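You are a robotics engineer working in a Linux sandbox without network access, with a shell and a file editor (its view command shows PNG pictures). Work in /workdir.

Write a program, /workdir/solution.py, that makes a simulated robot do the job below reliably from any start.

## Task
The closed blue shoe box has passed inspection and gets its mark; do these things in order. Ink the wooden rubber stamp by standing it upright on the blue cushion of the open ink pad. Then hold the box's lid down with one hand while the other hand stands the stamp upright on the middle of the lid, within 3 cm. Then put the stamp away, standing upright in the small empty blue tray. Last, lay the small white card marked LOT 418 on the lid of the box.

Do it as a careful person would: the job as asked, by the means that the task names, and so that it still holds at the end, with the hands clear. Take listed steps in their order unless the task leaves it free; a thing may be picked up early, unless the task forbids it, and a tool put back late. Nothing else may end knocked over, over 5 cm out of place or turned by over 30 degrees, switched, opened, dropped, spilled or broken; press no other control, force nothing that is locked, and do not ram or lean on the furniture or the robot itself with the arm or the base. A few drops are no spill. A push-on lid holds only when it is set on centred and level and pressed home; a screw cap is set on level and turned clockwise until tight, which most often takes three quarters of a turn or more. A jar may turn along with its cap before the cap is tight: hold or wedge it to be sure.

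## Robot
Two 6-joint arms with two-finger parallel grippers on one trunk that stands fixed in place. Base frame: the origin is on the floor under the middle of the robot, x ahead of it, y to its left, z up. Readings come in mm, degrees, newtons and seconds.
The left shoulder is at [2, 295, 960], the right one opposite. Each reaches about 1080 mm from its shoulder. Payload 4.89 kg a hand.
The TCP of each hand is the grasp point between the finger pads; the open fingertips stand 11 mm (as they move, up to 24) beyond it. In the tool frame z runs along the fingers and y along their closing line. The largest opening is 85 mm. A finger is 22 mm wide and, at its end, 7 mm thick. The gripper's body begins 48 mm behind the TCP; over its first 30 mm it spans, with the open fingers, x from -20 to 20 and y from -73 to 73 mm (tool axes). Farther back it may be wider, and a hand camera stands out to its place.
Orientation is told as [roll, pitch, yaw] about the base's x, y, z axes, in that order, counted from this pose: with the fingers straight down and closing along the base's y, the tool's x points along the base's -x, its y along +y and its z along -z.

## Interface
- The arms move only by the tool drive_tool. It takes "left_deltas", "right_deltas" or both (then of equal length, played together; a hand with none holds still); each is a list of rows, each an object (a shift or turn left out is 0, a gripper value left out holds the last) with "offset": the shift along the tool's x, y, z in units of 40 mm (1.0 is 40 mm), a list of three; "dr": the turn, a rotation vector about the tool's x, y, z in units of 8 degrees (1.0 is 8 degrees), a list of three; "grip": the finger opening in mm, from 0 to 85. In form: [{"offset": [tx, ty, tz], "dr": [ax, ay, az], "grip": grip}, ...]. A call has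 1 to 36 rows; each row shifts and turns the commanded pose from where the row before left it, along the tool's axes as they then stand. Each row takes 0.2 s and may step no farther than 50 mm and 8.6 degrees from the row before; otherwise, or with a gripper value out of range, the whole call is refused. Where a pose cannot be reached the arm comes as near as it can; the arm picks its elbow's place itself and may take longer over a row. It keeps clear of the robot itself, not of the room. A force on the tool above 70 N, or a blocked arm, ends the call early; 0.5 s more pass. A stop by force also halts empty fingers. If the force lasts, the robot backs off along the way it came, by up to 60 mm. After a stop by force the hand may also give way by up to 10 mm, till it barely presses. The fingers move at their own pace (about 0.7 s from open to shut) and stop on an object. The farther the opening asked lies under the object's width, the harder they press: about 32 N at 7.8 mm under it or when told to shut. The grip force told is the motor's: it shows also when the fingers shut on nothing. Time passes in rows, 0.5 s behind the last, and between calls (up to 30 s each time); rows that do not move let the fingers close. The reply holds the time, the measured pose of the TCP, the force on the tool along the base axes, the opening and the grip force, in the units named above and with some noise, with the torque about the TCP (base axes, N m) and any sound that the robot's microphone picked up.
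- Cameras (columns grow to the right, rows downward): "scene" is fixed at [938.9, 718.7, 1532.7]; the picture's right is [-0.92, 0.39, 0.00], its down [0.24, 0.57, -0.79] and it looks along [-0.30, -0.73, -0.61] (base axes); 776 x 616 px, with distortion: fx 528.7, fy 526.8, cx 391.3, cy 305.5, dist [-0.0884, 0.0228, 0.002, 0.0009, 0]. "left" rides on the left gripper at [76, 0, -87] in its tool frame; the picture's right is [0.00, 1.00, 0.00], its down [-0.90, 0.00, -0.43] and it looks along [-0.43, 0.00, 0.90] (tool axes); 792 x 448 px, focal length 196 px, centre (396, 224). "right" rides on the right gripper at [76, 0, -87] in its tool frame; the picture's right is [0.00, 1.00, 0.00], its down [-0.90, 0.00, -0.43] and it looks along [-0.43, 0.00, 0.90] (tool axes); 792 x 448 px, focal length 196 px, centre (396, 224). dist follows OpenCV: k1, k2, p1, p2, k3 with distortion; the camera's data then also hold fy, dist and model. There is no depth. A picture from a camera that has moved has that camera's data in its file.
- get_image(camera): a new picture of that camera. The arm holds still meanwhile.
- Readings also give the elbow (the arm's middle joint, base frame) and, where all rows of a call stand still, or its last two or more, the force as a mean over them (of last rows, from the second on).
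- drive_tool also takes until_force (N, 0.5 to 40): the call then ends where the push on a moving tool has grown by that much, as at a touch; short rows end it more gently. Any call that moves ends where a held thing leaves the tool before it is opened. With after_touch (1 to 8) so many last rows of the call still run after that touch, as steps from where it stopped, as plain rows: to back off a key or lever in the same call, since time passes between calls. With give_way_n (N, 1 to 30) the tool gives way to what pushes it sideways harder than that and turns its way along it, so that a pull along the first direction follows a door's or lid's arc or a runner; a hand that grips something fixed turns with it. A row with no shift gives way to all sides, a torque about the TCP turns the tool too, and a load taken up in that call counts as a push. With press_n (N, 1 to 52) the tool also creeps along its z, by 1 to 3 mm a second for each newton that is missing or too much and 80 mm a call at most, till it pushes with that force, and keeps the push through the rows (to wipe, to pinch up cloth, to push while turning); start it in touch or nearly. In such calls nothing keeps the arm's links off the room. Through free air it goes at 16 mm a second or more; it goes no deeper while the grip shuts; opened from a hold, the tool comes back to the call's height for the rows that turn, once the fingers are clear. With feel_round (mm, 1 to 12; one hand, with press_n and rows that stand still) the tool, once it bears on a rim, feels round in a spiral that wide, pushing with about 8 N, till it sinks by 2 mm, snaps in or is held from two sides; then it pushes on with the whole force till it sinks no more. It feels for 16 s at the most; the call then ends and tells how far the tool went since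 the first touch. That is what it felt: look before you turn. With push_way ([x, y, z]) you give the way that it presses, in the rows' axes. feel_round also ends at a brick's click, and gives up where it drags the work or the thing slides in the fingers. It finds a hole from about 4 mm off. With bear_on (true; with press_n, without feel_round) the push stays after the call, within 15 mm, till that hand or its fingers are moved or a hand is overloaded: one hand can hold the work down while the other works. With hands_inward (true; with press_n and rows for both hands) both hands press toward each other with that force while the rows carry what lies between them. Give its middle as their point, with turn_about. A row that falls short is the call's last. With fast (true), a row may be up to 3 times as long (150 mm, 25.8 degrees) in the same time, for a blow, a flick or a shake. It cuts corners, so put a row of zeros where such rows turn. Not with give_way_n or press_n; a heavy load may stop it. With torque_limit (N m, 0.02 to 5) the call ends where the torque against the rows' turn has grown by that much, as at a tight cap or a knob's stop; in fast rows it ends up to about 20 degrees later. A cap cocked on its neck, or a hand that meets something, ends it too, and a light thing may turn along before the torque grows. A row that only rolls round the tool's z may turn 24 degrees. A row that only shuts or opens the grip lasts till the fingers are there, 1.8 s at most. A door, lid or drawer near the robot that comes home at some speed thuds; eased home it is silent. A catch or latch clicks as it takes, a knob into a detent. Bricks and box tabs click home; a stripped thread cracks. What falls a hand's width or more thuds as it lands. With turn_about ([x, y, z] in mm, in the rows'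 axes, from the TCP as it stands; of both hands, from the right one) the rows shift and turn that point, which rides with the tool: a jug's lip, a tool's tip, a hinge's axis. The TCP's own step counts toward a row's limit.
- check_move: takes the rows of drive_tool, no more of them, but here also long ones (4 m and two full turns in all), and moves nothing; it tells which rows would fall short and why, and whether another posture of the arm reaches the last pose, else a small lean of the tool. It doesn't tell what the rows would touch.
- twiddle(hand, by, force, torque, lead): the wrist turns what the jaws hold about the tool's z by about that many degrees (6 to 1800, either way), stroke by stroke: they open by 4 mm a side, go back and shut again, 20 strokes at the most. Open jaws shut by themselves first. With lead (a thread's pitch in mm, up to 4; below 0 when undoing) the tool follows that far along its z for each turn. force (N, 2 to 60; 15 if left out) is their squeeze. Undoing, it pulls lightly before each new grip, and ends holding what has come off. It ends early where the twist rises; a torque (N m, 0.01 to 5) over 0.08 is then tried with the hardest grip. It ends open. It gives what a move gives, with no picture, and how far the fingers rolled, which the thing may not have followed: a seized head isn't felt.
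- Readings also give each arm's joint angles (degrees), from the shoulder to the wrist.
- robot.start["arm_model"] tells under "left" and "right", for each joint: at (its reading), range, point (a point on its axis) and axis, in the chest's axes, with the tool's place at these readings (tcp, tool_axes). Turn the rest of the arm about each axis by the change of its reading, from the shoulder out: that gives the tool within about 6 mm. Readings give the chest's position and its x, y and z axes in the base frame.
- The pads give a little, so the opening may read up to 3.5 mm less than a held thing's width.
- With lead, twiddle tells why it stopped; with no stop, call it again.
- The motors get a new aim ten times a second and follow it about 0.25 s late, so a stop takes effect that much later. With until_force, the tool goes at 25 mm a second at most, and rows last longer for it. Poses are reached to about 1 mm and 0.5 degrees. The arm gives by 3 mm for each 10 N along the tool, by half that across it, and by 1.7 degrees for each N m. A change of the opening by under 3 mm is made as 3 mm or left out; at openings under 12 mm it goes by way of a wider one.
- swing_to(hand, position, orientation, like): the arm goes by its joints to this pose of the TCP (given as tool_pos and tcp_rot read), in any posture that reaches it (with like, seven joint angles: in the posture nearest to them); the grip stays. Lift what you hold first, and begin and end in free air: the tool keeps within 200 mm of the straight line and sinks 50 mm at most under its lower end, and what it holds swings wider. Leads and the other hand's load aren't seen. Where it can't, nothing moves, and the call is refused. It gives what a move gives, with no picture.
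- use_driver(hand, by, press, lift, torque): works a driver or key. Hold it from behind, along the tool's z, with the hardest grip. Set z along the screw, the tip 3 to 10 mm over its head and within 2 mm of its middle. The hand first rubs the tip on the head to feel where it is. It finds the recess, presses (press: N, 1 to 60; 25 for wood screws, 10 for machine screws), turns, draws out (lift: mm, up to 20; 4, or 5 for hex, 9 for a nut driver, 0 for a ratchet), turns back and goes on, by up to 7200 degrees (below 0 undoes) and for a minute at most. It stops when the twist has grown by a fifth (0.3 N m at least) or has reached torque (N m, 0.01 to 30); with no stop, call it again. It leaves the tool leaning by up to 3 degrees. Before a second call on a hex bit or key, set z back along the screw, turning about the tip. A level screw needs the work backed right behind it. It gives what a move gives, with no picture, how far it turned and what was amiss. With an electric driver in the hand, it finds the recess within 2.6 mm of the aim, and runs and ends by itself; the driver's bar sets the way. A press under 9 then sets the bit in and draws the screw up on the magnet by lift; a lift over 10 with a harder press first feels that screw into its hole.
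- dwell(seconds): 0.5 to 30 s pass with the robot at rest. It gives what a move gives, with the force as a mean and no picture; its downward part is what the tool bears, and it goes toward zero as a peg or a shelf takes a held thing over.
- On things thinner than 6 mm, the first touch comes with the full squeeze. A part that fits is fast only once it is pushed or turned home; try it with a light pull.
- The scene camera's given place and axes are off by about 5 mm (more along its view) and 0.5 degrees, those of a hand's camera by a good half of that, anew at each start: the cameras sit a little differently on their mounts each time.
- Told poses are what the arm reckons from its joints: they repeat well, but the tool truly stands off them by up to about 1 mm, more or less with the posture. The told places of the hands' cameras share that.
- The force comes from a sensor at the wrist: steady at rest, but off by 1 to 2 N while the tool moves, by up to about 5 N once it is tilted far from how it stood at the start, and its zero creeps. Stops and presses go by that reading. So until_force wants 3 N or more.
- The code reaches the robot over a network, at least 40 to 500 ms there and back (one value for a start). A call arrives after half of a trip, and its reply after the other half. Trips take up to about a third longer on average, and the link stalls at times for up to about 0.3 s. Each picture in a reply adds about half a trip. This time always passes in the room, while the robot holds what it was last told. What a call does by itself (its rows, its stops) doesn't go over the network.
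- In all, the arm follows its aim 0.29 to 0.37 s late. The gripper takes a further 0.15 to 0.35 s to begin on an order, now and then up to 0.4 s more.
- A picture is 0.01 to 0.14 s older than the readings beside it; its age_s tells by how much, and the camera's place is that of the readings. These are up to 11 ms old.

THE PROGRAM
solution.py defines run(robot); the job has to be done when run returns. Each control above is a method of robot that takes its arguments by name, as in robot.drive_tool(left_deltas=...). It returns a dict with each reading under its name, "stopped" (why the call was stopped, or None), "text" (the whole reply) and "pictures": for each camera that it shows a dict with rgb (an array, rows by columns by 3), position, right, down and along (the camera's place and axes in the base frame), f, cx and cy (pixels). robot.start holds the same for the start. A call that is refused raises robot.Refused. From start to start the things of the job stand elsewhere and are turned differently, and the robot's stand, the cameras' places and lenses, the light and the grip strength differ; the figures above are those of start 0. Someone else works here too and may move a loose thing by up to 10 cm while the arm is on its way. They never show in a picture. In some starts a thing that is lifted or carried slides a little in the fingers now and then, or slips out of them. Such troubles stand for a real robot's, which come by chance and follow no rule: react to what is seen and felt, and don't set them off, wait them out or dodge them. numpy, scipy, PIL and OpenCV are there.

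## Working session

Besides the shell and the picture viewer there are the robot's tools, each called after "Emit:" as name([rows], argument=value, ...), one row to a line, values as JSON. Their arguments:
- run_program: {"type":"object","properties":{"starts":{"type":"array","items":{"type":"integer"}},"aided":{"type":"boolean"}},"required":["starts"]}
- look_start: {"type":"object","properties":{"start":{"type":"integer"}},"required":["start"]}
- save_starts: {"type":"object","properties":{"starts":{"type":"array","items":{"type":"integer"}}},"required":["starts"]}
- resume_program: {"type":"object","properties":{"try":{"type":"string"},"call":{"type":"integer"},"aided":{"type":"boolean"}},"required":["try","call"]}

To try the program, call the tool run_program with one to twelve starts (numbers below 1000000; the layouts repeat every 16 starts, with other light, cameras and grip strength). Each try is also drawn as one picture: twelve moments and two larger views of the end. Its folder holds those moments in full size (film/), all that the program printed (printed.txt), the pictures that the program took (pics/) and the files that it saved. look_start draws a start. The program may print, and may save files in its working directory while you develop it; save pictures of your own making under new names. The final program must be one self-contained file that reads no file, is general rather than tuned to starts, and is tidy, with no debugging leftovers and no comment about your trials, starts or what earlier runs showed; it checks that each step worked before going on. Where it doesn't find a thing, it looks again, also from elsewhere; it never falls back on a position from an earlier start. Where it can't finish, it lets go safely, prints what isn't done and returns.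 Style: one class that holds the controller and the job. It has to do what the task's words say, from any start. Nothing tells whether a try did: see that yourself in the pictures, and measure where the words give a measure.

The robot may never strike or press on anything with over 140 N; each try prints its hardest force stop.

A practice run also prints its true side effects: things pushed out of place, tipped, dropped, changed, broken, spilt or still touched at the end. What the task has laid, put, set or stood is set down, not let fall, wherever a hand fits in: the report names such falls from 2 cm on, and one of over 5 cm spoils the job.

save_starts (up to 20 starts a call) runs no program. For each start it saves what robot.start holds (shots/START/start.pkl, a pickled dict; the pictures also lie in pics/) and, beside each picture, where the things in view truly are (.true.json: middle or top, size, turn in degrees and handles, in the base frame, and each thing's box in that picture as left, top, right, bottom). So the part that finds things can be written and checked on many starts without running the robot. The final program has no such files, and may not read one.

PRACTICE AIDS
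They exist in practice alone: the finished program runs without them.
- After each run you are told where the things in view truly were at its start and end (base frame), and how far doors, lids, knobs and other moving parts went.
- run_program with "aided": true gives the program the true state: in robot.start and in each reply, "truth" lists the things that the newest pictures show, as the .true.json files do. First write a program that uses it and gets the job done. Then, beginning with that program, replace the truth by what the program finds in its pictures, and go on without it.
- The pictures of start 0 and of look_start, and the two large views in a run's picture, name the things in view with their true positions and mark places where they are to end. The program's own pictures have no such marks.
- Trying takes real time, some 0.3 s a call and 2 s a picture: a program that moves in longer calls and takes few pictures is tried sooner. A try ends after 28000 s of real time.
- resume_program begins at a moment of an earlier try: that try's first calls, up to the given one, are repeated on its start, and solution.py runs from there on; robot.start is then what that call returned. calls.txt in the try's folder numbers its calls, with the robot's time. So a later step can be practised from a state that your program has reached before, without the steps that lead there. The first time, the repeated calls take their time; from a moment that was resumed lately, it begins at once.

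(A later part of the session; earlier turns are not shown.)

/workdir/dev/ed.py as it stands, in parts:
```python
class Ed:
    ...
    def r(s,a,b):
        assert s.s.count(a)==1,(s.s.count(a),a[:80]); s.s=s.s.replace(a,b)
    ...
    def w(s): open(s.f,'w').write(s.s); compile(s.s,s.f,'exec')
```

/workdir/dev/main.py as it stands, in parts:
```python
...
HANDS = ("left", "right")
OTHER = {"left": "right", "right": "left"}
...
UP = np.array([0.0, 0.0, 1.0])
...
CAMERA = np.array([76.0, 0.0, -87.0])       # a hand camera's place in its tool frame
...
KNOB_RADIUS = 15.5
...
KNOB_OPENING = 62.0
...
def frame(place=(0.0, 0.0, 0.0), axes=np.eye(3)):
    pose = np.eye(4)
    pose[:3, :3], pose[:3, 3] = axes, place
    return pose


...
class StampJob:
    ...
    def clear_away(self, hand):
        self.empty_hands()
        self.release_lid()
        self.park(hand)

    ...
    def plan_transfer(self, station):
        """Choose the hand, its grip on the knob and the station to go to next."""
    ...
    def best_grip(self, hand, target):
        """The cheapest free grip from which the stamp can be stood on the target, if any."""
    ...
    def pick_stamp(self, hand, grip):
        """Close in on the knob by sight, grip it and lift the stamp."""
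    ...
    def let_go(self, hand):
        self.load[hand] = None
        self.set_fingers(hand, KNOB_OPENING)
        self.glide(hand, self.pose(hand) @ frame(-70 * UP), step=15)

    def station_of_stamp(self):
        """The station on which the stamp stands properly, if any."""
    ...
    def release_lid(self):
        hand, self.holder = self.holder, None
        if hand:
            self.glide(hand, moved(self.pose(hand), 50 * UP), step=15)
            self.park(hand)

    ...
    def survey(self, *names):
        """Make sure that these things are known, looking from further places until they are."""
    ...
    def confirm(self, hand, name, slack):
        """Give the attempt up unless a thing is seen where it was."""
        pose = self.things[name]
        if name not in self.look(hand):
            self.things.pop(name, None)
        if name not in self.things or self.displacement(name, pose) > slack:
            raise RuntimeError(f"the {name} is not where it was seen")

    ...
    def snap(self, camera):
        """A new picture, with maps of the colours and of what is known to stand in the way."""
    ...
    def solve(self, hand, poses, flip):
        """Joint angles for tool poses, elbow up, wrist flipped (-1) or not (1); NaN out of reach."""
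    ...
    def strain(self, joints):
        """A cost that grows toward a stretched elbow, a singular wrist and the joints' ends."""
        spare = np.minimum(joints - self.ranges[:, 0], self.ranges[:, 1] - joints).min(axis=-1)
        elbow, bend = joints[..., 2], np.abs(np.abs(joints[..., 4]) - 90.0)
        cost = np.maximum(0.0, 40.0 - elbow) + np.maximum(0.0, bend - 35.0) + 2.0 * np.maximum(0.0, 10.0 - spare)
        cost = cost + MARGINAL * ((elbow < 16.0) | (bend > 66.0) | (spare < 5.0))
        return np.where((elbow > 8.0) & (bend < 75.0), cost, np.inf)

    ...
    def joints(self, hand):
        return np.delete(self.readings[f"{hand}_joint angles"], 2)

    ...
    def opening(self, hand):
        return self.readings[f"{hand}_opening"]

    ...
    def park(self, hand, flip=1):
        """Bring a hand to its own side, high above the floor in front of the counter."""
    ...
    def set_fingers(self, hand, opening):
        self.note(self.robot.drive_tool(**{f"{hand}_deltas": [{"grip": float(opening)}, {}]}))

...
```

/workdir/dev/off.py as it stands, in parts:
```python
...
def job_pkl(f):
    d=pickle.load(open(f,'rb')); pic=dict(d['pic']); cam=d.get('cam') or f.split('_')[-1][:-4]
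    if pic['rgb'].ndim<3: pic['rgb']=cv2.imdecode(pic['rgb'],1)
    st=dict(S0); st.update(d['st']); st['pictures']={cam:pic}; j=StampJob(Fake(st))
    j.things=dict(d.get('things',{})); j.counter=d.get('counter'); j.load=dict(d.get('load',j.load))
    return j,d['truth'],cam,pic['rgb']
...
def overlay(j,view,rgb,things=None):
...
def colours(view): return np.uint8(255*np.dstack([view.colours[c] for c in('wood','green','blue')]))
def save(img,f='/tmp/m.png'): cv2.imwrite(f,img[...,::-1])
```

```bash
cd /workdir/dev; cat tail.py; cat build.sh; cat ed.py; cat log.sh; cat sim.py; ls /workdir; ls /workdir/dev
```

```text
# ---- development logging only
import pickle as _pk, time as _tm, traceback as _tb
import builtins as _bi
def _log(*a):
    with open('log.txt','a') as f: _bi.print(*a,file=f)
def print(*a):
    _log('>>>',*a); _bi.print(*[str(x)[:170] for x in a])
class _Spy:
    def __init__(s, robot):
        s._r=robot; s.start=robot.start; s.Refused=robot.Refused; s.n=0; s.job=None; s.truth={}
        for t in robot.start.get('truth',[]): s.truth[t['name']+('*' if t['name'] in('ink pad','sachet tray') and 'top' not in t else '')]=t
    def __getattr__(s, name):
        def call(**kw):
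            rep=getattr(s._r,name)(**kw); s.n+=1
            for t in rep.get('truth',[]) or []: s.truth[t['name']+('*' if t['name'] in('ink pad','sachet tray') and 'top' not in t else '')]=t
            if name=='get_image':
                s.fresh=[t['name'] for t in rep.get('truth',[]) or []]
                cam=kw['camera']; P=dict(rep['pictures'][cam]); P['rgb']=cv2.imencode('.png',P['rgb'])[1]
                _pk.dump({'cam':cam,'pic':P,'st':{k:v for k,v in s.job.readings.items() if k.startswith(('left','right'))},'truth':dict(s.truth),'fresh':[t['name'] for t in rep.get('truth',[]) or []],'things':dict(s.job.things),'counter':s.job.counter,'load':dict(s.job.load)},open(f'c{s.n:03d}_{cam}.pkl','wb'))
            hands=[h for h in HANDS if h+'_deltas' in kw or kw.get('hand')==h]
            who='/'.join(f.name for f in _tb.extract_stack()[:-1] if f.name not in('look','_run_module_as_main','<lambda>','persist','run','follow','snap','<module>','<genexpr>','call','main','wrapped','_run_module_as_main','_run_code','stand_stamp','lay_card','transfer'))[-40:]
            extra=''.join(f" {h[0]} {len(kw.get(h+'_deltas',[]))}r p{rep[h+'_tool_pos']} F{rep[h+'_wrist_force']} o{rep[h+'_opening']} q{np.delete(rep[h+'_joint angles'],2).round().astype(int).tolist()}" for h in hands)
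            _log(f"#{s.n} t{rep.get('t')} {who} {kw.get('camera','')}{extra} {(rep.get('stopped') or '')[:400]}", *[l for l in rep['text'].split('\n') if 'sound' in l or 'heard' in l or 'short' in l])
            return rep
        return call
_NAMES={'box':'box lid','tray':'sachet tray','pad':'ink pad','stamp':'rubber stamp','card':'inspection card'}
def _err(job,names):
    out=[]
    for n in names:
        t=job.robot.truth.get(_NAMES.get(n))
        if n in job.things and t and n=='tray': t=dict(t,yaw=t['yaw']+90*(t['size'][0]<t['size'][1])+90)
        if n in job.things and t:
            T=job.things[n]; c=apply(T,(0,0,39 if n=='stamp' else 0)); tc=np.array(t.get('top',t.get('centre')))
            out.append(f"{n} d({c[0]-tc[0]:.0f},{c[1]-tc[1]:.0f},{(yaw_of(T)-t.get('yaw',0)+90)%180-90:.0f}deg)"+(f" true{t['centre']} tilt{t.get('tilt')} up{T[2,2]:.1f}" if n in('stamp','card') else ''))
        elif n in job.things: out.append(f"{n} {job.things[n][:3,3].round()} {yaw_of(job.things[n]):.0f}")
    return '; '.join(out)
def run(robot):
    spy=_Spy(robot); job=StampJob(spy); spy.job=job
    def wrap(name,after):
        f=getattr(job,name)
        def wrapped(*a,**k):
            t0=_tm.process_time(); r=f(*a,**k); _log('    ',name,f'{_tm.process_time()-t0:.1f}s',after(r)); return r
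        setattr(job,name,wrapped)
    wrap('look',lambda r:_err(job,r))
    mc=job.match_card; job.dbg=[]
    def match(*a):
        r=mc(*a); job.dbg.append(f'{r[0]:.2f}'[1:] if r[1] is not None else '-'); return r
    job.match_card=match
    def dbg():
        s='/'.join(job.dbg); job.dbg=[]; return s
    wrap('see_card',lambda r:f'{r} m{dbg()} '+_err(job,['card'])+(f' edge {job.counter[0,3]:.1f} over {job.overhang(job.things["card"]):.1f}' if 'card' in job.things else ''))
    wrap('sees_held_card',lambda r:f'{r} m{dbg()}')
    wrap('plan_transfer',lambda r:(r[0],r[2],Rotation.from_matrix(r[1][:3,:3]).as_euler('ZYZ',degrees=True).round().tolist()))
    wrap('plan_slide',lambda r:(r[0],r[2].round()))
    carry=job.station_of_stamp; notes=[]
    let=job.look
    def look(hand):
        r=let(hand); tr=spy.truth
        if _tb.extract_stack()[-2].name=='carry_stamp' and 'rubber stamp' in tr:
            s=tr['rubber stamp']; c=np.array(s['centre'])
            near=min(((np.hypot(*(c-tr[n].get('top',tr[n].get('centre')))[:2]),n) for n in('ink pad','box lid','sachet tray') if n in tr))
            notes.append(f"{near[1]} {near[0]:.0f}mm tilt{s['tilt']}")
        for h in HANDS:
            if job.load[h] and job.load[h][0]=='stamp' and 'rubber stamp' in spy.fresh:
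                s=tr['rubber stamp']; T=job.pose(h)@job.load[h][1]
                _log('      held: off',(np.array(s['centre'])-apply(T,(0,0,39))).round().tolist(),'tilt',s['tilt'],'yaw',round((s['yaw']-yaw_of(T)+90)%180-90))
        return r
    job.look=look
    job.run()
    if notes: print('truth:',notes)
#!/bin/bash
cat /workdir/dev/main.py /workdir/dev/tail.py > /workdir/solution.py
class Ed:
    def __init__(s,f='/workdir/dev/main.py'): s.f=f; s.s=open(f).read()
    def r(s,a,b):
        assert s.s.count(a)==1,(s.s.count(a),a[:80]); s.s=s.s.replace(a,b)
    def fn(s,name,new):
        """replace a whole method (with decorator if any)"""
        import re
        m=re.search(r'(    @staticmethod\n)?    def '+name+r'\(.*?(?=\n    (?:def |@static|# ---)|\n\n\ndef )',s.s,re.S); assert m,name
        s.s=s.s[:m.start()]+(new.strip('\n')+'\n' if new.strip() else '')+s.s[m.end()+(0 if new.strip() else 1):]
    def w(s): open(s.f,'w').write(s.s); compile(s.s,s.f,'exec')
#!/bin/bash
# usage: log.sh run from to width   (from/to are call numbers)
awk -v a=${2:-0} -v b=${3:-99999} '/^#/{n=substr($1,2)+0} n>=a&&n<=b' /workdir/runs/$1*/log.txt | sed -E 's# [a-z_]*module_as_main/_run_code/# #; s#stand_stamp/##; s#transfer/##; s/ tNone//; s/stopped in row ([0-9]+).*as much as was asked.*/TOUCH\1/; s/, /,/g; s/ tilt0 up1.0//; s/\.0([],])/\1/g' | cut -c1-${4:-200}
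"""Kinematic stand-in: perception = truth + noise; tests planning only."""
from off import *
import main, io, contextlib
class Refused(Exception): pass
class Robot:
    Refused=Refused
    def __init__(s,st): s.start=st; s.job=None; s.calls=0; s.rows=0; s.mingap=(1e9,''); s.press={}
    def set(s,h,T,flip,op=None):
        j=s.job; q=j.solve(h,T,flip)
        if not np.isfinite(q).all(): raise AssertionError(f'UNREACHABLE {h} {T[:3,3].round()}')
        r={h+'_tool_pos':T[:3,3].tolist(),h+'_tcp_rot':Rotation.from_matrix(T[:3,:3]@FINGERS_DOWN).as_euler('xyz',degrees=True).tolist(),h+'_joint angles':np.insert(q,2,0).tolist()}
        j.readings.update(r)
    def drive_tool(s,left_deltas=None,right_deltas=None,until_force=None,press_n=None,bear_on=False,**k):
        j=s.job; h='left' if left_deltas else 'right'; rows=left_deltas or right_deltas; s.calls+=1; s.rows+=len(rows); stop=None
        assert len(rows)<=36
        j.readings[h+'_wrist_force']=[0,0,8.*bear_on]
        for r in rows:
            o=np.array(r.get('offset',(0,0,0)))*40.; d=np.array(r.get('dr',(0,0,0)))*8.
            assert np.linalg.norm(o)<=50 and np.linalg.norm(d)<=8.6,('ROW',o,d)
            T0=j.pose(h); T=T0@frame(o,Rotation.from_rotvec(d,degrees=True).as_matrix())
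            s.set(h,T,j.flip(h))
            if 'grip' in r: j.fingers(h,r['grip'])
            if press_n and not bear_on and not j.held[h] and j.touching_card(T0): j.true['card']=moved(j.true['card'],(T[:3,3]-T0[:3,3])*(1,1,0))
            if j.held[h]: j.true[j.held[h][0]]=T@j.held[h][1]
            if until_force and j.contact(h): stop='as much as was asked'; break
            g=j.ball_gap(j.current_balls('left'),frame(),j.current_balls('right'))
            if g<s.mingap[0]: s.mingap=(round(g),'arms')
        return {'stopped':stop}
    def dwell(s,seconds): return {'stopped':None}
    def swing_to(s,hand,position,orientation,like):
        s.calls+=1; s.set(hand,frame(position,Rotation.from_euler('xyz',orientation,degrees=True).as_matrix()@FINGERS_DOWN),1 if like[5]>0 else -1); return {'stopped':None}
EDGE={}
def world(s):
    j,t=job_start(s)
    if s not in EDGE: j.survey(); EDGE[s]=j.counter
    P=lambda n,k,dy=0: turned('z',t[n]['yaw']+dy,(*t[n][k][:2],860.))
    tr=t['sachet tray']
    W={'box':P('box lid','centre'),'tray':P('sachet tray','top'),'pad':P('ink pad','top'),'stamp':P('rubber stamp','centre'),'card':P('inspection card','centre')}
    W['detector']=frame((EDGE[s][0,3]+257,DET[s],860.))
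    return j.robot.start,W,EDGE[s]
DET=json.load(open('/workdir/dev/det.json'))
class Sim(StampJob):
    def __init__(s,st,W,edge,rng,noise=2.):
        r=Robot(st); super().__init__(r); r.job=s; s.true=dict(W); s.counter=edge; s.rng=rng; s.noise=noise; s.held=dict.fromkeys(HANDS); s.events=[]; s.hook=None
    def seen(s,n): 
        T=s.true[n]; p=T[:3,3]; return frame(p+np.append(s.rng.normal(0,s.noise,2),0))@turned('z',s.rng.normal(0,.7))@frame(-p)@T
    def look(s,hand):
        if s.hook: s.hook(s)
        names=[n for n in LOOKS if not any(l and l[0]==n for l in s.load.values())]
        for n in names: s.things[n]=s.seen(n)
        return names
    def snap(s,c): return None
    def sees_held_card(s,hand,watcher): return bool(s.held[hand])
    def see_card(s,hand):
        if s.hook: s.hook(s)
        c=apply(s.pose(hand),CAMERA); p=s.true['card'][:3,3]; d=np.linalg.norm(p-c); r=(p-c)/d; rt=r@s.pose(hand)[:3,:3]
        if rt@(-.43,0,.9)<.7 or c[2]<p[2]+60: return False
        s.things['card']=s.seen('card')
        if d<170: s.events.append('OWN'); return True
        sight=np.column_stack([p-np.linspace(70,d,8)[:,None]*r,np.full(8,10.)])
        return d<480 and s.ball_gap(sight,frame(),s.current_balls(OTHER[hand]))>0 and s.room_gap(sight,('counter',))>0
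    def search_card(s,v): return s.seen('card')
    def true_ground(s,p):
        keep=s.things; s.things=s.true; g=s.ground(p); s.things=keep; return g
    def fingers(s,h,g):
        T=s.pose(h); op=g
        if g>5 and s.held[h]:
            n=s.held[h][0]; s.held[h]=None; X=s.true[n]; z=s.true_ground(X[:3,3]); s.true[n]=turned('z',yaw_of(X),(*X[:2,3],z)); s.events.append(f'{h[0]}:{n[0]}@{z-860:.0f}')
        elif g==0:
            if np.linalg.norm(apply(s.true['stamp'],KNOB)-T[:3,3])<25: s.held[h]='stamp',np.linalg.inv(T)@s.true['stamp']; op=30.6
            elif s.flip(h)<0 and np.linalg.norm(s.true['card'][:3,3]-T[:3,3])<90: s.held[h]='card',np.linalg.inv(T)@s.true['card']; op=.3
        s.readings[h+'_opening']=op
    def touching_card(s,T): return np.linalg.norm(apply(T,TIP*UP)-s.true['card'][:3,3])<35
    def contact(s,h):
        T=s.pose(h)
        if s.held[h] and s.held[h][0]=='stamp': p=s.true['stamp'][:3,3]; return p[2]<=s.true_ground(p)+1
        if s.flip(h)<0: return not s.held[h] and local(s.counter,apply(T,TIP*UP))[0]>0
        p=apply(T,[(-11,0,TIP),(11,0,TIP)]); p=p[p[:,2].argmin()]; return p[2]<=s.true_ground(p)+1
def go(s,W=None,seed=0,hook=None,verbose=False):
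    st,W0,edge=world(s); j=Sim(st,W or W0,edge,np.random.default_rng(seed)); j.hook=hook; buf=io.StringIO(); t0=time.time()
    with contextlib.redirect_stdout(buf):
        try: j.run()
        except AssertionError as e: print('ASSERT',e)
    L=buf.getvalue().strip().split('\n'); bad=[l for l in L if not l.startswith('done')]
    ok=sum(l.startswith('done') for l in L)==4 and not any('ASSERT' in l for l in L)
    u=[]; [u.append(b) for b in bad if b not in u]
    return ok,f"{'OK  ' if ok else 'FAIL'} {s} {j.robot.calls}c {j.robot.rows}r gap{j.robot.mingap[0]} {time.time()-t0:.0f}s {' '.join(j.events)} {len(bad)} "+' | '.join(b[:90] for b in u[:3]),j
if __name__=='__main__':
    from multiprocessing import Pool
    def f(s): return go(s,seed=s)[1]
    with Pool(2) as p:
        for r in p.imap(f,[int(a) for a in sys.argv[1:]] or range(16)): print(r,flush=True)
dev
pics
runs
shots
solution.py
start0
base.py
build.sh
cardeval.py
cardv.py
det.json
e1.py
e2.py
ed.py
kin.py
log.sh
main.py
mont.py
off.py
py
replay.py
shape.py
sim.py
t1.py
t2.py
t3.py
t4.py
t5.py
t6.py
t7.py
t8.py
tail.py
trackeval.py
vis.py
```

```bash
cd /workdir/dev; ls ../runs | tail -20; grep -n ">>>" ../runs/009_start25/log.txt; ./log.sh 009_start25 55 100 220
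```

```text
007_start8
007_start9
008_start10
008_start11
008_start12
008_start13
008_start14
008_start15
008_start4
008_start8
009_start13
009_start16
009_start17
009_start18
009_start19
009_start21
009_start22
009_start23
009_start25
009_start26
35:>>> done: inking the stamp
76:>>> done: stamping the lid
85:>>> putting the stamp away: the stamp is not where it was seen
102:>>> putting the stamp away: the stamp is not where it was seen
140:>>> done: putting the stamp away
199:>>> done: laying the card on the lid
202:>>> truth: ['ink pad 2mm tilt0', 'box lid 4mm tilt0', 'sachet tray 4mm tilt0']
#55 t114.3 pick_stamp/glide  r 4r p[691.5,-257.9,1075.6] F[-1.2,2.1,3.3] o62.9 q[-1,10,119,184,81,-6] 
#56 t116.3 pick_stamp/glide  r 6r p[722.8,-251.2,1052.1] F[-1,2.2,3.4] o62.9 q[0,16,116,186,82,-6] 
#57 pick_stamp/confirm right 
     look 0.1s box d(-1,3,2deg)
>>> putting the stamp away: the stamp is not where it was seen
#58 survey left 
     look 0.3s box d(-2,1,1deg)
#59 survey right 
     look 0.1s box d(-4,4,3deg)
#60 survey/search_places scene 
#61 t121.9 survey/viewpoints  r 12r p[707.8,-500,1192.9] F[-0.5,-0.2,0.9] o62.9 q[-19,22,56,78,90,-19] 
#62 survey right 
     look 0.3s box d(-2,7,2deg); stamp d(1,10,0deg) true[711,-281,1028]
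     plan_transfer 1.0s ('right','tray',[10,125,-0])
#63 t126.7 pick_stamp/travel  r 12r p[656.1,-281.2,1091.8] F[-0.6,2,2.9] o62.9 q[-4,3,124,181,78,-8] 
#64 pick_stamp/confirm right 
     look 0.3s box d(-3,4,2deg); stamp d(10,3,-13deg) true[711,-281,1028]
#65 t128.9 pick_stamp/glide  r 4r p[688.5,-284.5,1074.6] F[-0.6,1.9,3] o62.9 q[-4,8,121,184,78,-8] 
#66 t131.1 pick_stamp/glide  r 6r p[720.6,-277.1,1051.9] F[-1,1.7,3.5] o62.9 q[-3,15,117,186,79,-8] 
#67 pick_stamp/confirm right 
     look 0.1s box d(-5,2,2deg)
>>> putting the stamp away: the stamp is not where it was seen
#68 survey left 
     look 0.4s box d(-3,-0,2deg)
#69 survey right 
     look 0.1s box d(-5,-1,2deg)
#70 survey/search_places scene 
#71 t136.8 survey/viewpoints  r 12r p[707.7,-500.7,1192.5] F[-0.7,-0.3,0.3] o62.9 q[-19,21,57,79,90,-19] 
#72 survey right 
     look 0.4s box d(-3,4,2deg); stamp d(0,9,1deg) true[710,-301,1028]
#73 t139.5 release_lid/glide  l 6r p[702.1,-103.1,1060.2] F[-0.7,1,-0.6] o0.0 q[21,33,74,133,59,-47] 
#74 t143.9 release_lid/park/travel  l 18r p[440.1,299.6,1210.8] F[0.1,-0.3,-0.1] o0.0 q[-2,-15,93,78,90,-2] 
     plan_transfer 1.0s ('left','tray',[-60,140,180])
#75 t148.2 park/travel  r 12r p[439.5,-299.1,1210.4] F[-0.1,-0.4,-0.1] o62.9 q[-2,-15,93,78,90,-2] 
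#76 t150.2 pick_stamp/travel/set_fingers  l 2r p[439.9,299.7,1210.9] F[0.1,-0.1,-0.2] o61.9 q[-2,-15,93,78,90,-2] 
#77 t156.0 pick_stamp/travel  l 25r p[689.9,-251.7,1105.8] F[-1,1.8,0] o61.9 q[34,43,53,133,74,160] 
#78 pick_stamp/confirm left 
     look 0.1s box d(-1,3,1deg); stamp d(4,-1,2deg) true[710,-301,1028]
#79 t158.0 pick_stamp/glide  l 4r p[700.8,-281,1083.2] F[-1,1.3,0.2] o61.9 q[36,48,47,132,74,161] 
#80 t160.0 pick_stamp/glide  l 6r p[713.5,-301.8,1052.5] F[0.1,2.2,0.5] o61.9 q[36,54,42,133,75,162] 
#81 pick_stamp/confirm left 
     look 0.1s stamp d(3,-1,-0deg) true[710,-301,1028]
#82 t162.3 pick_stamp/set_fingers  l 2r p[713.4,-301.6,1052.3] F[-0.6,1.9,0] o30.4 q[36,53,42,133,75,162] 
#83 t164.1 pick_stamp/glide  l 5r p[713.3,-301.7,1077] F[-0.2,1.4,-0.9] o30.4 q[36,53,39,130,75,162] 
#84 t172.2 carry_stamp/lower_stamp/travel  l 36r p[810.8,330.1,1076.9] F[0.4,0.8,0.6] o30.4 q[-9,21,93,150,74,160] 
#85 t175.6 carry_stamp/lower_stamp/travel  l 13r p[813.4,362.8,969.3] F[-0.4,0.6,1.6] o30.4 q[-11,28,100,165,73,159] 
#86 carry_stamp/lower_stamp/unmoved left 
     look 0.1s tray d(3,2,-1deg); pad d(4,-3,1deg)
      held: off [-1,0,-1] tilt 0 yaw 0
#87 t177.0 carry_stamp/lower_stamp/travel  l 1r p[815.1,358.6,969.7] F[0.7,1.1,1] o30.4 q[-11,28,100,164,74,160] 
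#88 t178.6 carry_stamp/lower_stamp/touch_down/glide  l 4r p[816.1,359.1,945] F[-0.3,0.8,0.7] o30.4 q[-11,30,100,168,74,160] 
#89 t181.0 carry_stamp/lower_stamp/touch_down/feel  l 13r p[816.5,359,928.5] F[0,1.2,1.8] o30.4 q[-11,32,101,170,74,160] TOUCH8
#90 carry_stamp/lower_stamp/unmoved left 
     look 0.1s tray d(5,2,-1deg)
      held: off [-1,0,-1] tilt 0 yaw 0
#91 t183.1 carry_stamp/let_go/set_fingers  l 2r p[816.4,359,928.5] F[-0.7,1.1,1.7] o61.9 q[-11,32,101,170,74,160] 
#92 t185.4 carry_stamp/let_go/glide  l 8r p[772.4,371.1,981.7] F[0,0.9,0.6] o61.9 q[-13,22,107,166,72,158] 
#93 carry_stamp left 
     look 0.1s tray d(4,3,-0deg); pad d(4,-2,1deg); stamp d(4,1,1deg) true[815,359,904]
>>> done: putting the stamp away
#94 find_card/see_card left 
     see_card 0.6s False m-/- 
#95 find_card/see_card right 
     see_card 0.6s False m.87/- card d(4,18,-0deg) true[641,235,860] edge 576.4 over -31.1
#96 t191.0 find_card/viewpoints  l 12r p[468.5,299.9,1008.2] F[-0.1,1.1,1.1] o61.9 q[-16,-23,154,177,66,158] 
#97 find_card/see_card left 
     see_card 1.0s True m.89/-/.89/.89 card d(5,1,0deg) true[641,235,860] edge 582.7 over -25.9
     plan_slide 0.1s ('left',array([ 13.,236.,  0.]))
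#98 t194.3 slide_card/travel/set_fingers  l 2r p[468.7,299.9,1008.3] F[-0.2,0.8,1] o0.0 q[-16,-23,154,177,66,158] 
#99 t197.3 slide_card/travel  l 11r p[652.5,235.5,935.4] F[-0.7,0.4,0] o0.0 q[5,22,96,117,90,155] 
#100 t199.3 slide_card/touch_down/glide  l 6r p[652.9,236.6,894.9] F[0,0.1,0.7] o0.0 q[5,24,98,122,90,155] 
```

```bash
cd /workdir/dev; ./log.sh 009_start25 28 57 220; ls ../runs/009_start25; cat off.py
```

```text
#28 pick_stamp/confirm right 
     look 0.1s tray d(1,7,-0deg); pad d(3,-2,1deg); stamp d(3,-3,1deg) true[838,53,913]
#29 t63.9 pick_stamp/glide  r 3r p[837.9,33.4,972.5] F[-0.4,1.1,2.3] o62.4 q[16,53,43,108,67,118] 
#30 t65.9 pick_stamp/glide  r 6r p[841.6,51,935.7] F[0.2,0.7,1.4] o62.4 q[17,56,43,111,68,119] 
#31 pick_stamp/confirm right 
     look 0.1s pad d(2,-3,1deg); stamp d(2,-5,-1deg) true[838,53,913]
#32 t68.1 pick_stamp/set_fingers  r 2r p[841.6,50.9,935.9] F[0.1,0.4,2] o30.4 q[17,56,43,111,68,119] 
#33 t69.9 pick_stamp/glide  r 5r p[841.5,51,960.2] F[-0.3,-0.2,0.7] o30.4 q[17,56,40,108,68,119] 
#34 t76.8 carry_stamp/lower_stamp/travel  r 29r p[711,-256.5,1075.1] F[0,1.6,1.1] o30.4 q[-6,17,84,106,65,101] 
#35 carry_stamp/lower_stamp/unmoved right 
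     look 0.1s box d(2,-0,0deg); pad d(4,1,0deg)
      held: off [1,4,1] tilt 0 yaw 1
#36 t79.4 /lower_stamp/hold_lid/travel/set_fingers  l 2r p[497.2,298.9,1206.8] F[-0.5,0.5,1] o0.0 q[-2,-18,103,105,90,-132] 
#37 t83.6 carry_stamp/lower_stamp/hold_lid/travel  l 17r p[703,-103.7,1066.7] F[-0.4,1.9,-0.5] o0.0 q[21,33,74,133,58,-47] 
#38 carry_stamp/lower_stamp/hold_lid/confirm left 
     look 0.1s box d(0,-1,0deg)
      held: off [1,4,1] tilt 0 yaw 1
#39 t86.1 mp/lower_stamp/hold_lid/touch_down/glide  l 6r p[702.1,-103,1027.7] F[-0.9,1,-0.4] o0.0 q[21,34,77,138,58,-47] 
#40 t88.2 amp/lower_stamp/hold_lid/touch_down/feel  l 8r p[702.1,-103,1014.9] F[-0.8,1.2,0.6] o0.0 q[21,35,78,139,58,-47] TOUCH7
#41 t90.2 carry_stamp/lower_stamp/hold_lid/press  l 6r p[702,-102.9,1014.6] F[-0.8,1.2,8.1] o0.0 q[21,35,78,140,58,-47] 
#42 t91.5 y_stamp/lower_stamp/hold_lid/lid_is_held  
#43 carry_stamp/lower_stamp/unmoved right 
     look 0.1s box d(1,-1,0deg); pad d(5,1,1deg)
      held: off [1,4,1] tilt 0 yaw 1
#44 t92.9 carry_stamp/lower_stamp/travel  r 1r p[712.6,-258,1075.5] F[0.1,0.9,0.9] o30.4 q[-6,18,84,106,65,101] 
#45 t94.1 carry_stamp/lower_stamp/touch_down/glide  r 2r p[712.2,-258.4,1072.8] F[-0.5,0.6,1.2] o30.4 q[-7,18,84,107,65,100] 
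#46 t96.7 carry_stamp/lower_stamp/touch_down/feel  r 13r p[711.5,-259,1051] F[-0.2,0.7,2] o30.4 q[-7,18,86,109,65,101] TOUCH9
#47 carry_stamp/lower_stamp/unmoved right 
     look 0.1s box d(2,-1,-0deg); pad d(4,1,0deg)
      held: off [1,5,-0] tilt 0 yaw 1
#48 t98.9 carry_stamp/press  r 5r p[711.8,-258.6,1050.9] F[-0.6,1.1,4.9] o30.4 q[-7,18,87,109,65,101] 
#49 t101.0 carry_stamp/let_go/set_fingers  r 2r p[711.5,-258.6,1051.2] F[-0.3,1,1.4] o62.9 q[-7,18,86,109,65,101] 
#50 t103.3 carry_stamp/let_go/glide  r 8r p[704.2,-286.8,1112.3] F[0,0.8,1.8] o62.9 q[-9,15,81,100,65,98] 
#51 carry_stamp right 
     look 0.1s box d(3,-1,-0deg); pad d(5,1,0deg); stamp d(2,-3,-0deg) true[712,-257,1028]
#52 t105.1 carry_stamp/lid_is_held  
>>> done: stamping the lid
     plan_transfer 0.9s ('right','tray',[10,125,-0])
#53 t112.1 pick_stamp/travel  r 26r p[656.8,-270.8,1091.8] F[-0.6,1.8,3] o62.9 q[-3,3,124,180,79,-8] 
#54 pick_stamp/confirm right 
     look 0.3s box d(0,-0,0deg); stamp d(11,5,-11deg) true[712,-257,1028]
#55 t114.3 pick_stamp/glide  r 4r p[691.5,-257.9,1075.6] F[-1.2,2.1,3.3] o62.9 q[-1,10,119,184,81,-6] 
#56 t116.3 pick_stamp/glide  r 6r p[722.8,-251.2,1052.1] F[-1,2.2,3.4] o62.9 q[0,16,116,186,82,-6] 
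#57 pick_stamp/confirm right 
     look 0.1s box d(-1,3,2deg)
>>> putting the stamp away: the stamp is not where it was seen
c001_left.pkl
c003_left.pkl
c005_right.pkl
c009_left.pkl
c012_left.pkl
c016_left.pkl
c020_left.pkl
c024_left.pkl
c028_right.pkl
c031_right.pkl
c035_right.pkl
c038_left.pkl
c043_right.pkl
c047_right.pkl
c051_right.pkl
c054_right.pkl
c057_right.pkl
c058_left.pkl
c059_right.pkl
c060_scene.pkl
c062_right.pkl
c064_right.pkl
c067_right.pkl
c068_left.pkl
c069_right.pkl
c070_scene.pkl
c072_right.pkl
c078_left.pkl
c081_left.pkl
c086_left.pkl
c090_left.pkl
c093_left.pkl
c094_left.pkl
c095_right.pkl
c097_left.pkl
c102_right.pkl
c104_right.pkl
c106_right.pkl
c108_right.pkl
c110_left.pkl
c116_left.pkl
c121_left.pkl
c126_left.pkl
c129_right.pkl
c135_left.pkl
c136_right.pkl
calls.txt
film
film.png
log.txt
pics
printed.txt
solution.py
import sys, pickle, time, json, numpy as np, cv2
sys.path.insert(0,'/workdir/dev')
from main import *
import kin
NAMES={'box':'box lid','tray':'sachet tray','pad':'ink pad','stamp':'rubber stamp','card':'inspection card'}
class Fake:
    Refused=KeyError
    def __init__(s,start): s.start=start; s.pics=start.get('pictures',{})
    def get_image(s,camera): return {'pictures':s.pics}
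S0=pickle.load(open('/workdir/shots/0/start.pkl','rb'))
def job_start(s):
    st=pickle.load(open(f'/workdir/shots/{s}/start.pkl','rb')); return StampJob(Fake(st)),kin.truth(s)
def job_pkl(f):
    d=pickle.load(open(f,'rb')); pic=dict(d['pic']); cam=d.get('cam') or f.split('_')[-1][:-4]
    if pic['rgb'].ndim<3: pic['rgb']=cv2.imdecode(pic['rgb'],1)
    st=dict(S0); st.update(d['st']); st['pictures']={cam:pic}; j=StampJob(Fake(st))
    j.things=dict(d.get('things',{})); j.counter=d.get('counter'); j.load=dict(d.get('load',j.load))
    return j,d['truth'],cam,pic['rgb']
def err(T,n,truth):
    if T is None: return f'{n}:None'
    t=truth.get(NAMES.get(n))
    if not t: return f'{n}:{T[:2,3].round()},{yaw_of(T):.0f}'
    c=apply(T,(0,0,39 if n=='stamp' else 0)); tc=np.array(t.get('top',t.get('centre')))
    return f"{n}:({c[0]-tc[0]:.0f},{c[1]-tc[1]:.0f},{(yaw_of(T)-t.get('yaw',0)+90)%180-90:.0f}d)"+('LYING' if T[2,2]<.9 else '')
def overlay(j,view,rgb,things=None):
    im=rgb.copy(); im[np.isfinite(view.arms)]=im[np.isfinite(view.arms)]//2+np.uint8([50,0,0])
    for n,T in (things or j.things).items():
        if n=='card':
            cv2.polylines(im,[np.int32(j.project(view,apply(T,outline(CARD,0,1))))],True,(255,0,255)); continue
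        m=j.draw(np.zeros(im.shape[:2],np.uint8),view.matrix,n,T); cv2.drawContours(im,cv2.findContours(m,cv2.RETR_LIST,cv2.CHAIN_APPROX_NONE)[0],-1,(255,255,0))
    if j.counter is not None:
        p=j.project(view,apply(j.counter,np.linspace((0,-600,0),(0,600,0),30))); cv2.polylines(im,[np.int32(p[p[:,0]>-5000])],False,(0,255,255))
    return im
def colours(view): return np.uint8(255*np.dstack([view.colours[c] for c in('wood','green','blue')]))
def save(img,f='/tmp/m.png'): cv2.imwrite(f,img[...,::-1])
```

```bash
cd /workdir/dev; cat > t9.py <<'E'
from off import *
ims=[]
for c in ('054_right','057_right'):
    j,t,cam,rgb=job_pkl(f'../runs/009_start25/c{c}.pkl'); v=j.snap(cam)
    ims.append(np.hstack([overlay(j,v,rgb),colours(v)]))
save(np.vstack(ims))
E
./py t9.py
```

```text
(no output)
```

View /tmp/m.png

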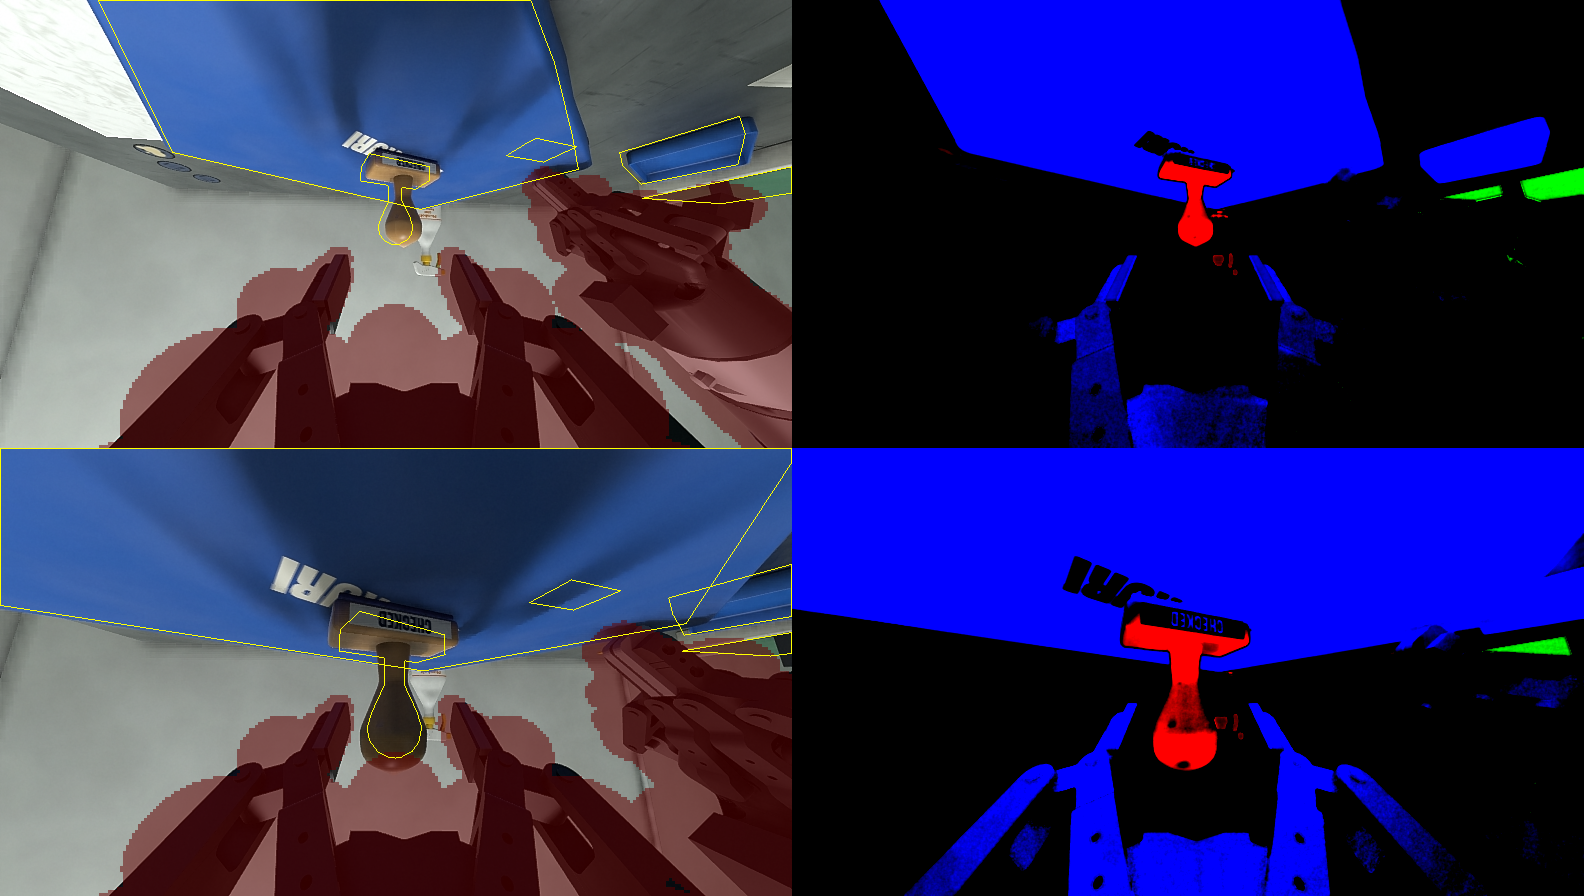

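```bash
cd /workdir/dev; cat > e3.py <<'E'
from ed import Ed
e=Ed()
e.r('''        joints = self.solve(hand, grips, 1)
        costs = (self.strain(joints) + self.strain(self.solve(hand, frame(25 * UP) @ grips, 1))
                 + 60.0 * np.hypot(grips[:, 0, 2], grips[:, 1, 2]) + 25.0 * (grips[:, 2, 0] < 0)
                 + 0.05 * np.abs(joints - self.joints(hand)).sum(axis=1))
''','''        joints = self.solve(hand, grips, 1)
        camera_rise = grips[:, 2, :3] @ CAMERA
        costs = (self.strain(joints) + self.strain(self.solve(hand, frame(25 * UP) @ grips, 1))
                 + 60.0 * np.hypot(grips[:, 0, 2], grips[:, 1, 2]) + 2.0 * np.maximum(0.0, 75.0 - camera_rise)
                 + 0.05 * np.abs(joints - self.joints(hand)).sum(axis=1))
''')
e.r('''        self.confirm(hand, "stamp", 6.0)
        self.set_fingers(hand, 0)
        stamp = self.things.pop("stamp")
        if abs(self.opening(hand) - 2 * KNOB_RADIUS) > 6:
            self.let_go(hand)
            raise RuntimeError("the fingers did not close on the knob")
''','''        try:
            self.confirm(hand, "stamp", 6.0)
            self.set_fingers(hand, 0)
            stamp = self.things.pop("stamp")
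            if abs(self.opening(hand) - 2 * KNOB_RADIUS) > 6:
                raise RuntimeError("the fingers did not close on the knob")
        except RuntimeError:
            self.let_go(hand)
            raise
''')
e.w()
E
./py e3.py; time ./py sim.py; grep -h "plan_transfer" ../runs/00[89]*/log.txt | awk '{$1="";$2="";print}' | sort | uniq -c | sort -k1,1nr | head -70
```

```text
OK   0 87c 722r gap43 4s l:s@14 l:s@130 l:s@3 r:c@130 0 
OK   1 80c 719r gap32 4s l:s@14 l:s@130 l:s@3 r:c@130 0 
OK   2 84c 693r gap42 5s l:s@14 l:s@130 l:s@3 r:c@130 1 putting the stamp away: the stamp is not where it was seen
OK   3 88c 758r gap43 3s r:s@14 r:s@130 r:s@3 r:c@130 1 putting the stamp away: the stamp is not where it was seen
OK   4 92c 821r gap28 6s l:s@14 r:s@130 l:s@3 r:c@130 1 putting the stamp away: the stamp is not where it was seen
OK   5 98c 846r gap33 6s l:s@14 l:s@130 l:s@3 r:c@130 1 inking the stamp: the stamp is not where it was seen
OK   6 84c 759r gap51 4s l:s@14 r:s@130 l:s@3 r:c@130 0 
OK   7 101c 814r gap61 7s l:s@14 r:s@130 l:s@3 r:c@130 3 putting the stamp away: the stamp is not where it was seen
OK   8 84c 683r gap40 5s l:s@14 l:s@130 l:s@3 r:c@130 1 inking the stamp: the stamp is not where it was seen
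OK   9 82c 758r gap42 3s l:s@14 r:s@130 r:s@3 r:c@130 0 
OK   10 86c 777r gap52 3s l:s@14 l:s@130 l:s@3 r:c@130 0 
OK   11 80c 672r gap32 4s l:s@14 l:s@130 l:s@3 r:c@130 0 
OK   12 83c 810r gap45 4s l:s@14 r:s@130 r:s@3 r:c@130 0 
OK   13 80c 711r gap48 3s l:s@14 l:s@130 l:s@3 r:c@130 0 
OK   14 85c 707r gap63 4s l:s@14 l:s@130 l:s@3 r:c@130 1 inking the stamp: the stamp is not where it was seen
OK   15 83c 757r gap34 4s l:s@14 l:s@130 l:s@3 r:c@130 0 
      5   ('left', 'tray', [-60.0, 135.0, 180.0])
      3   ('left', 'box', [-50.0, 130.0, 180.0])
      3   ('left', 'box', [-60.0, 140.0, 180.0])
      3   ('left', 'pad', [-110.0, 160.0, -180.0])
      3   ('left', 'tray', [-60.0, 145.0, 180.0])
      2   ('left', 'box', [-30.0, 125.0, 180.0])
      2   ('left', 'pad', [-100.0, 155.0, -180.0])
      2   ('left', 'pad', [10.0, 160.0, 180.0])
      2   ('left', 'tray', [-40.0, 125.0, 0.0])
      2   ('left', 'tray', [-60.0, 125.0, 180.0])
      2   ('left', 'tray', [-70.0, 125.0, 180.0])
      2   ('left', 'tray', [-70.0, 150.0, 180.0])
      2   ('right', 'box', [70.0, 145.0, 180.0])
      2   ('right', 'box', [80.0, 155.0, 180.0])
      2   ('right', 'tray', [10.0, 125.0, -0.0])
      1   ('left', 'box', [-40.0, 125.0, 180.0])
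      1   ('left', 'box', [-50.0, 135.0, 180.0])
      1   ('left', 'box', [-60.0, 135.0, 180.0])
      1   ('left', 'box', [-60.0, 145.0, 180.0])
      1   ('left', 'pad', [-100.0, 165.0, -180.0])
      1   ('left', 'pad', [-60.0, 150.0, 180.0])
      1   ('left', 'pad', [-90.0, 155.0, 180.0])
      1   ('left', 'pad', [0.0, 155.0, 180.0])
      1   ('left', 'pad', [0.0, 160.0, 180.0])
      1   ('left', 'pad', [100.0, 170.0, 180.0])
      1   ('left', 'pad', [110.0, 165.0, -180.0])
      1   ('left', 'pad', [110.0, 170.0, -180.0])
      1   ('left', 'pad', [170.0, 165.0, 180.0])
      1   ('left', 'pad', [50.0, 145.0, 180.0])
      1   ('left', 'tray', [-30.0, 150.0, 180.0])
      1   ('left', 'tray', [-50.0, 150.0, 180.0])
      1   ('left', 'tray', [-50.0, 155.0, 180.0])
      1   ('left', 'tray', [-60.0, 140.0, 180.0])
      1   ('left', 'tray', [-60.0, 150.0, 180.0])
      1   ('left', 'tray', [-70.0, 140.0, 180.0])
      1   ('right', 'box', [50.0, 145.0, 180.0])
      1   ('right', 'box', [80.0, 170.0, 180.0])
      1   ('right', 'box', [90.0, 160.0, 180.0])
      1   ('right', 'counter', [50.0, 170.0, 180.0])
      1   ('right', 'pad', [100.0, 150.0, 180.0])
      1   ('right', 'tray', [40.0, 135.0, 180.0])
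      1   ('right', 'tray', [60.0, 155.0, 180.0])
      1   plan_transfer/release_lid/glide l 6r p[603.8, -222.0, 1059.8] F[1.5, 1.0, -1.4] o0.0 q[40, 33, 78, 150, 86, -4]
      1   plan_transfer/release_lid/glide l 6r p[743.4, -223.4, 1059.4] F[1.2, 0.2, -1.4] o0.0 q[32, 51, 39, 117, 76, -26]
      1   plan_transfer/release_lid/glide l 6r p[793.4, -92.8, 1060.6] F[0.5, 0.9, 0.7] o0.0 q[20, 46, 46, 111, 65, -51]
      1   plan_transfer/release_lid/glide l 6r p[812.0, -111.7, 1060.9] F[-0.1, 1.0, 1.4] o0.0 q[23, 44, 58, 140, 76, -17]
      1   plan_transfer/release_lid/park/travel l 19r p[440.4, 299.4, 1211.6] F[0.5, 0.0, 0.2] o0.0 q[-2, -15, 92, 78, 90, -2]
      1   plan_transfer/release_lid/park/travel l 20r p[438.8, 298.2, 1213.1] F[-0.4, 0.1, -0.1] o0.0 q[-2, -15, 92, 77, 90, -2]
      1   plan_transfer/release_lid/park/travel l 20r p[440.5, 299.6, 1212.5] F[0.3, -0.7, -0.6] o0.0 q[-2, -14, 92, 78, 90, -2]
      1   plan_transfer/release_lid/park/travel l 22r p[437.6, 298.7, 1210.3] F[0.2, -0.2, -0.1] o0.0 q[-2, -15, 93, 78, 90, -2]
real	0m39.670s
user	1m15.013s
sys	0m0.195s
```

```bash
cd /workdir/dev; cat > e3.py <<'E'
from ed import Ed
e=Ed()
e.r('''        self.empty_hands()
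        for _ in range(4):
            self.survey("box", "tray", "pad", "stamp")
            if station == "box" or self.station_of_stamp() != "box":
                self.release_lid()
            hand, grip, target = self.plan_transfer(station)
            if self.holder is None:
                self.park(OTHER[hand])
            self.pick_stamp(hand, grip)
''','''        self.free_up()
        for _ in range(4):
            self.survey("box", "tray", "pad", "stamp")
            hand, grip, target = self.plan_transfer(station)
            self.park(OTHER[hand])
            self.pick_stamp(hand, grip)
''')
e.r('''            plans = [self.best_grip(hand, target) for hand in HANDS if hand != self.holder]
''','''            plans = [self.best_grip(hand, target) for hand in HANDS]
''')
e.r('''            if self.holder:
                self.release_lid()
                return self.plan_transfer(station)
''','')
e.r('''        ignore = ("stamp",) if self.holder else ("stamp", "other arm")
''','')
e.r('''reach_in, KNOB_OPENING, ignore) < 3''','''reach_in, KNOB_OPENING, ("stamp", "other arm")) < 3''')
e.r('''    def clear_away(self, hand):
        self.empty_hands()
        self.release_lid()
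        self.park(hand)

    def empty_hands(self):
        """Set down whatever an unfinished move has left in a hand."""
        for hand in HANDS:
''','''    def clear_away(self, hand):
        self.free_up()
        self.park(hand)

    def free_up(self):
        """Let go of the lid, and set down whatever an unfinished move has left in a hand."""
        self.release_lid()
        for hand in HANDS:
''')
e.r('''        self.empty_hands()
        self.release_lid()
        for _ in range(6):''','''        self.free_up()
        for _ in range(6):''')
e.w()
E
./py e3.py; grep -n "empty_hands\|holder" main.py; time ./py sim.py
```

```text
148:        self.holder = None                      # the hand that is pressing on the lid
404:        self.holder = hand
410:        if self.holder is None:
413:        return self.force(self.holder)[2] - self.free_force[2] > 3.0
416:        hand, self.holder = self.holder, None
668:        return [hand for hand in hands if hand != self.holder and not self.load[hand]]
OK   0 91c 834r gap52 5s l:s@14 l:s@130 r:s@3 r:c@130 0 
OK   1 80c 714r gap32 5s l:s@14 l:s@130 l:s@3 r:c@130 0 
OK   2 84c 693r gap42 7s l:s@14 l:s@130 l:s@3 r:c@130 1 putting the stamp away: the stamp is not where it was seen
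OK   3 88c 758r gap43 3s r:s@14 r:s@130 r:s@3 r:c@130 1 putting the stamp away: the stamp is not where it was seen
OK   4 92c 821r gap28 5s l:s@14 r:s@130 l:s@3 r:c@130 1 putting the stamp away: the stamp is not where it was seen
OK   5 98c 843r gap33 7s l:s@14 l:s@130 l:s@3 r:c@130 1 inking the stamp: the stamp is not where it was seen
OK   6 84c 759r gap51 3s l:s@14 r:s@130 l:s@3 r:c@130 0 
OK   7 101c 814r gap61 6s l:s@14 r:s@130 l:s@3 r:c@130 3 putting the stamp away: the stamp is not where it was seen
OK   8 88c 784r gap46 5s l:s@14 l:s@130 r:s@3 r:c@130 1 inking the stamp: the stamp is not where it was seen
OK   9 82c 738r gap43 3s l:s@14 r:s@130 l:s@3 r:c@130 0 
OK   10 86c 777r gap52 4s l:s@14 l:s@130 l:s@3 r:c@130 0 
OK   11 80c 672r gap32 5s l:s@14 l:s@130 l:s@3 r:c@130 0 
OK   12 83c 810r gap45 4s l:s@14 r:s@130 r:s@3 r:c@130 0 
OK   13 80c 711r gap48 4s l:s@14 l:s@130 l:s@3 r:c@130 0 
OK   14 85c 707r gap63 5s l:s@14 l:s@130 l:s@3 r:c@130 1 inking the stamp: the stamp is not where it was seen
OK   15 83c 757r gap34 5s l:s@14 l:s@130 l:s@3 r:c@130 0 
real	0m41.436s
user	1m18.215s
sys	0m0.192s
```

```bash
cd /workdir/dev; ./build.sh
```

```text
(no output)
```

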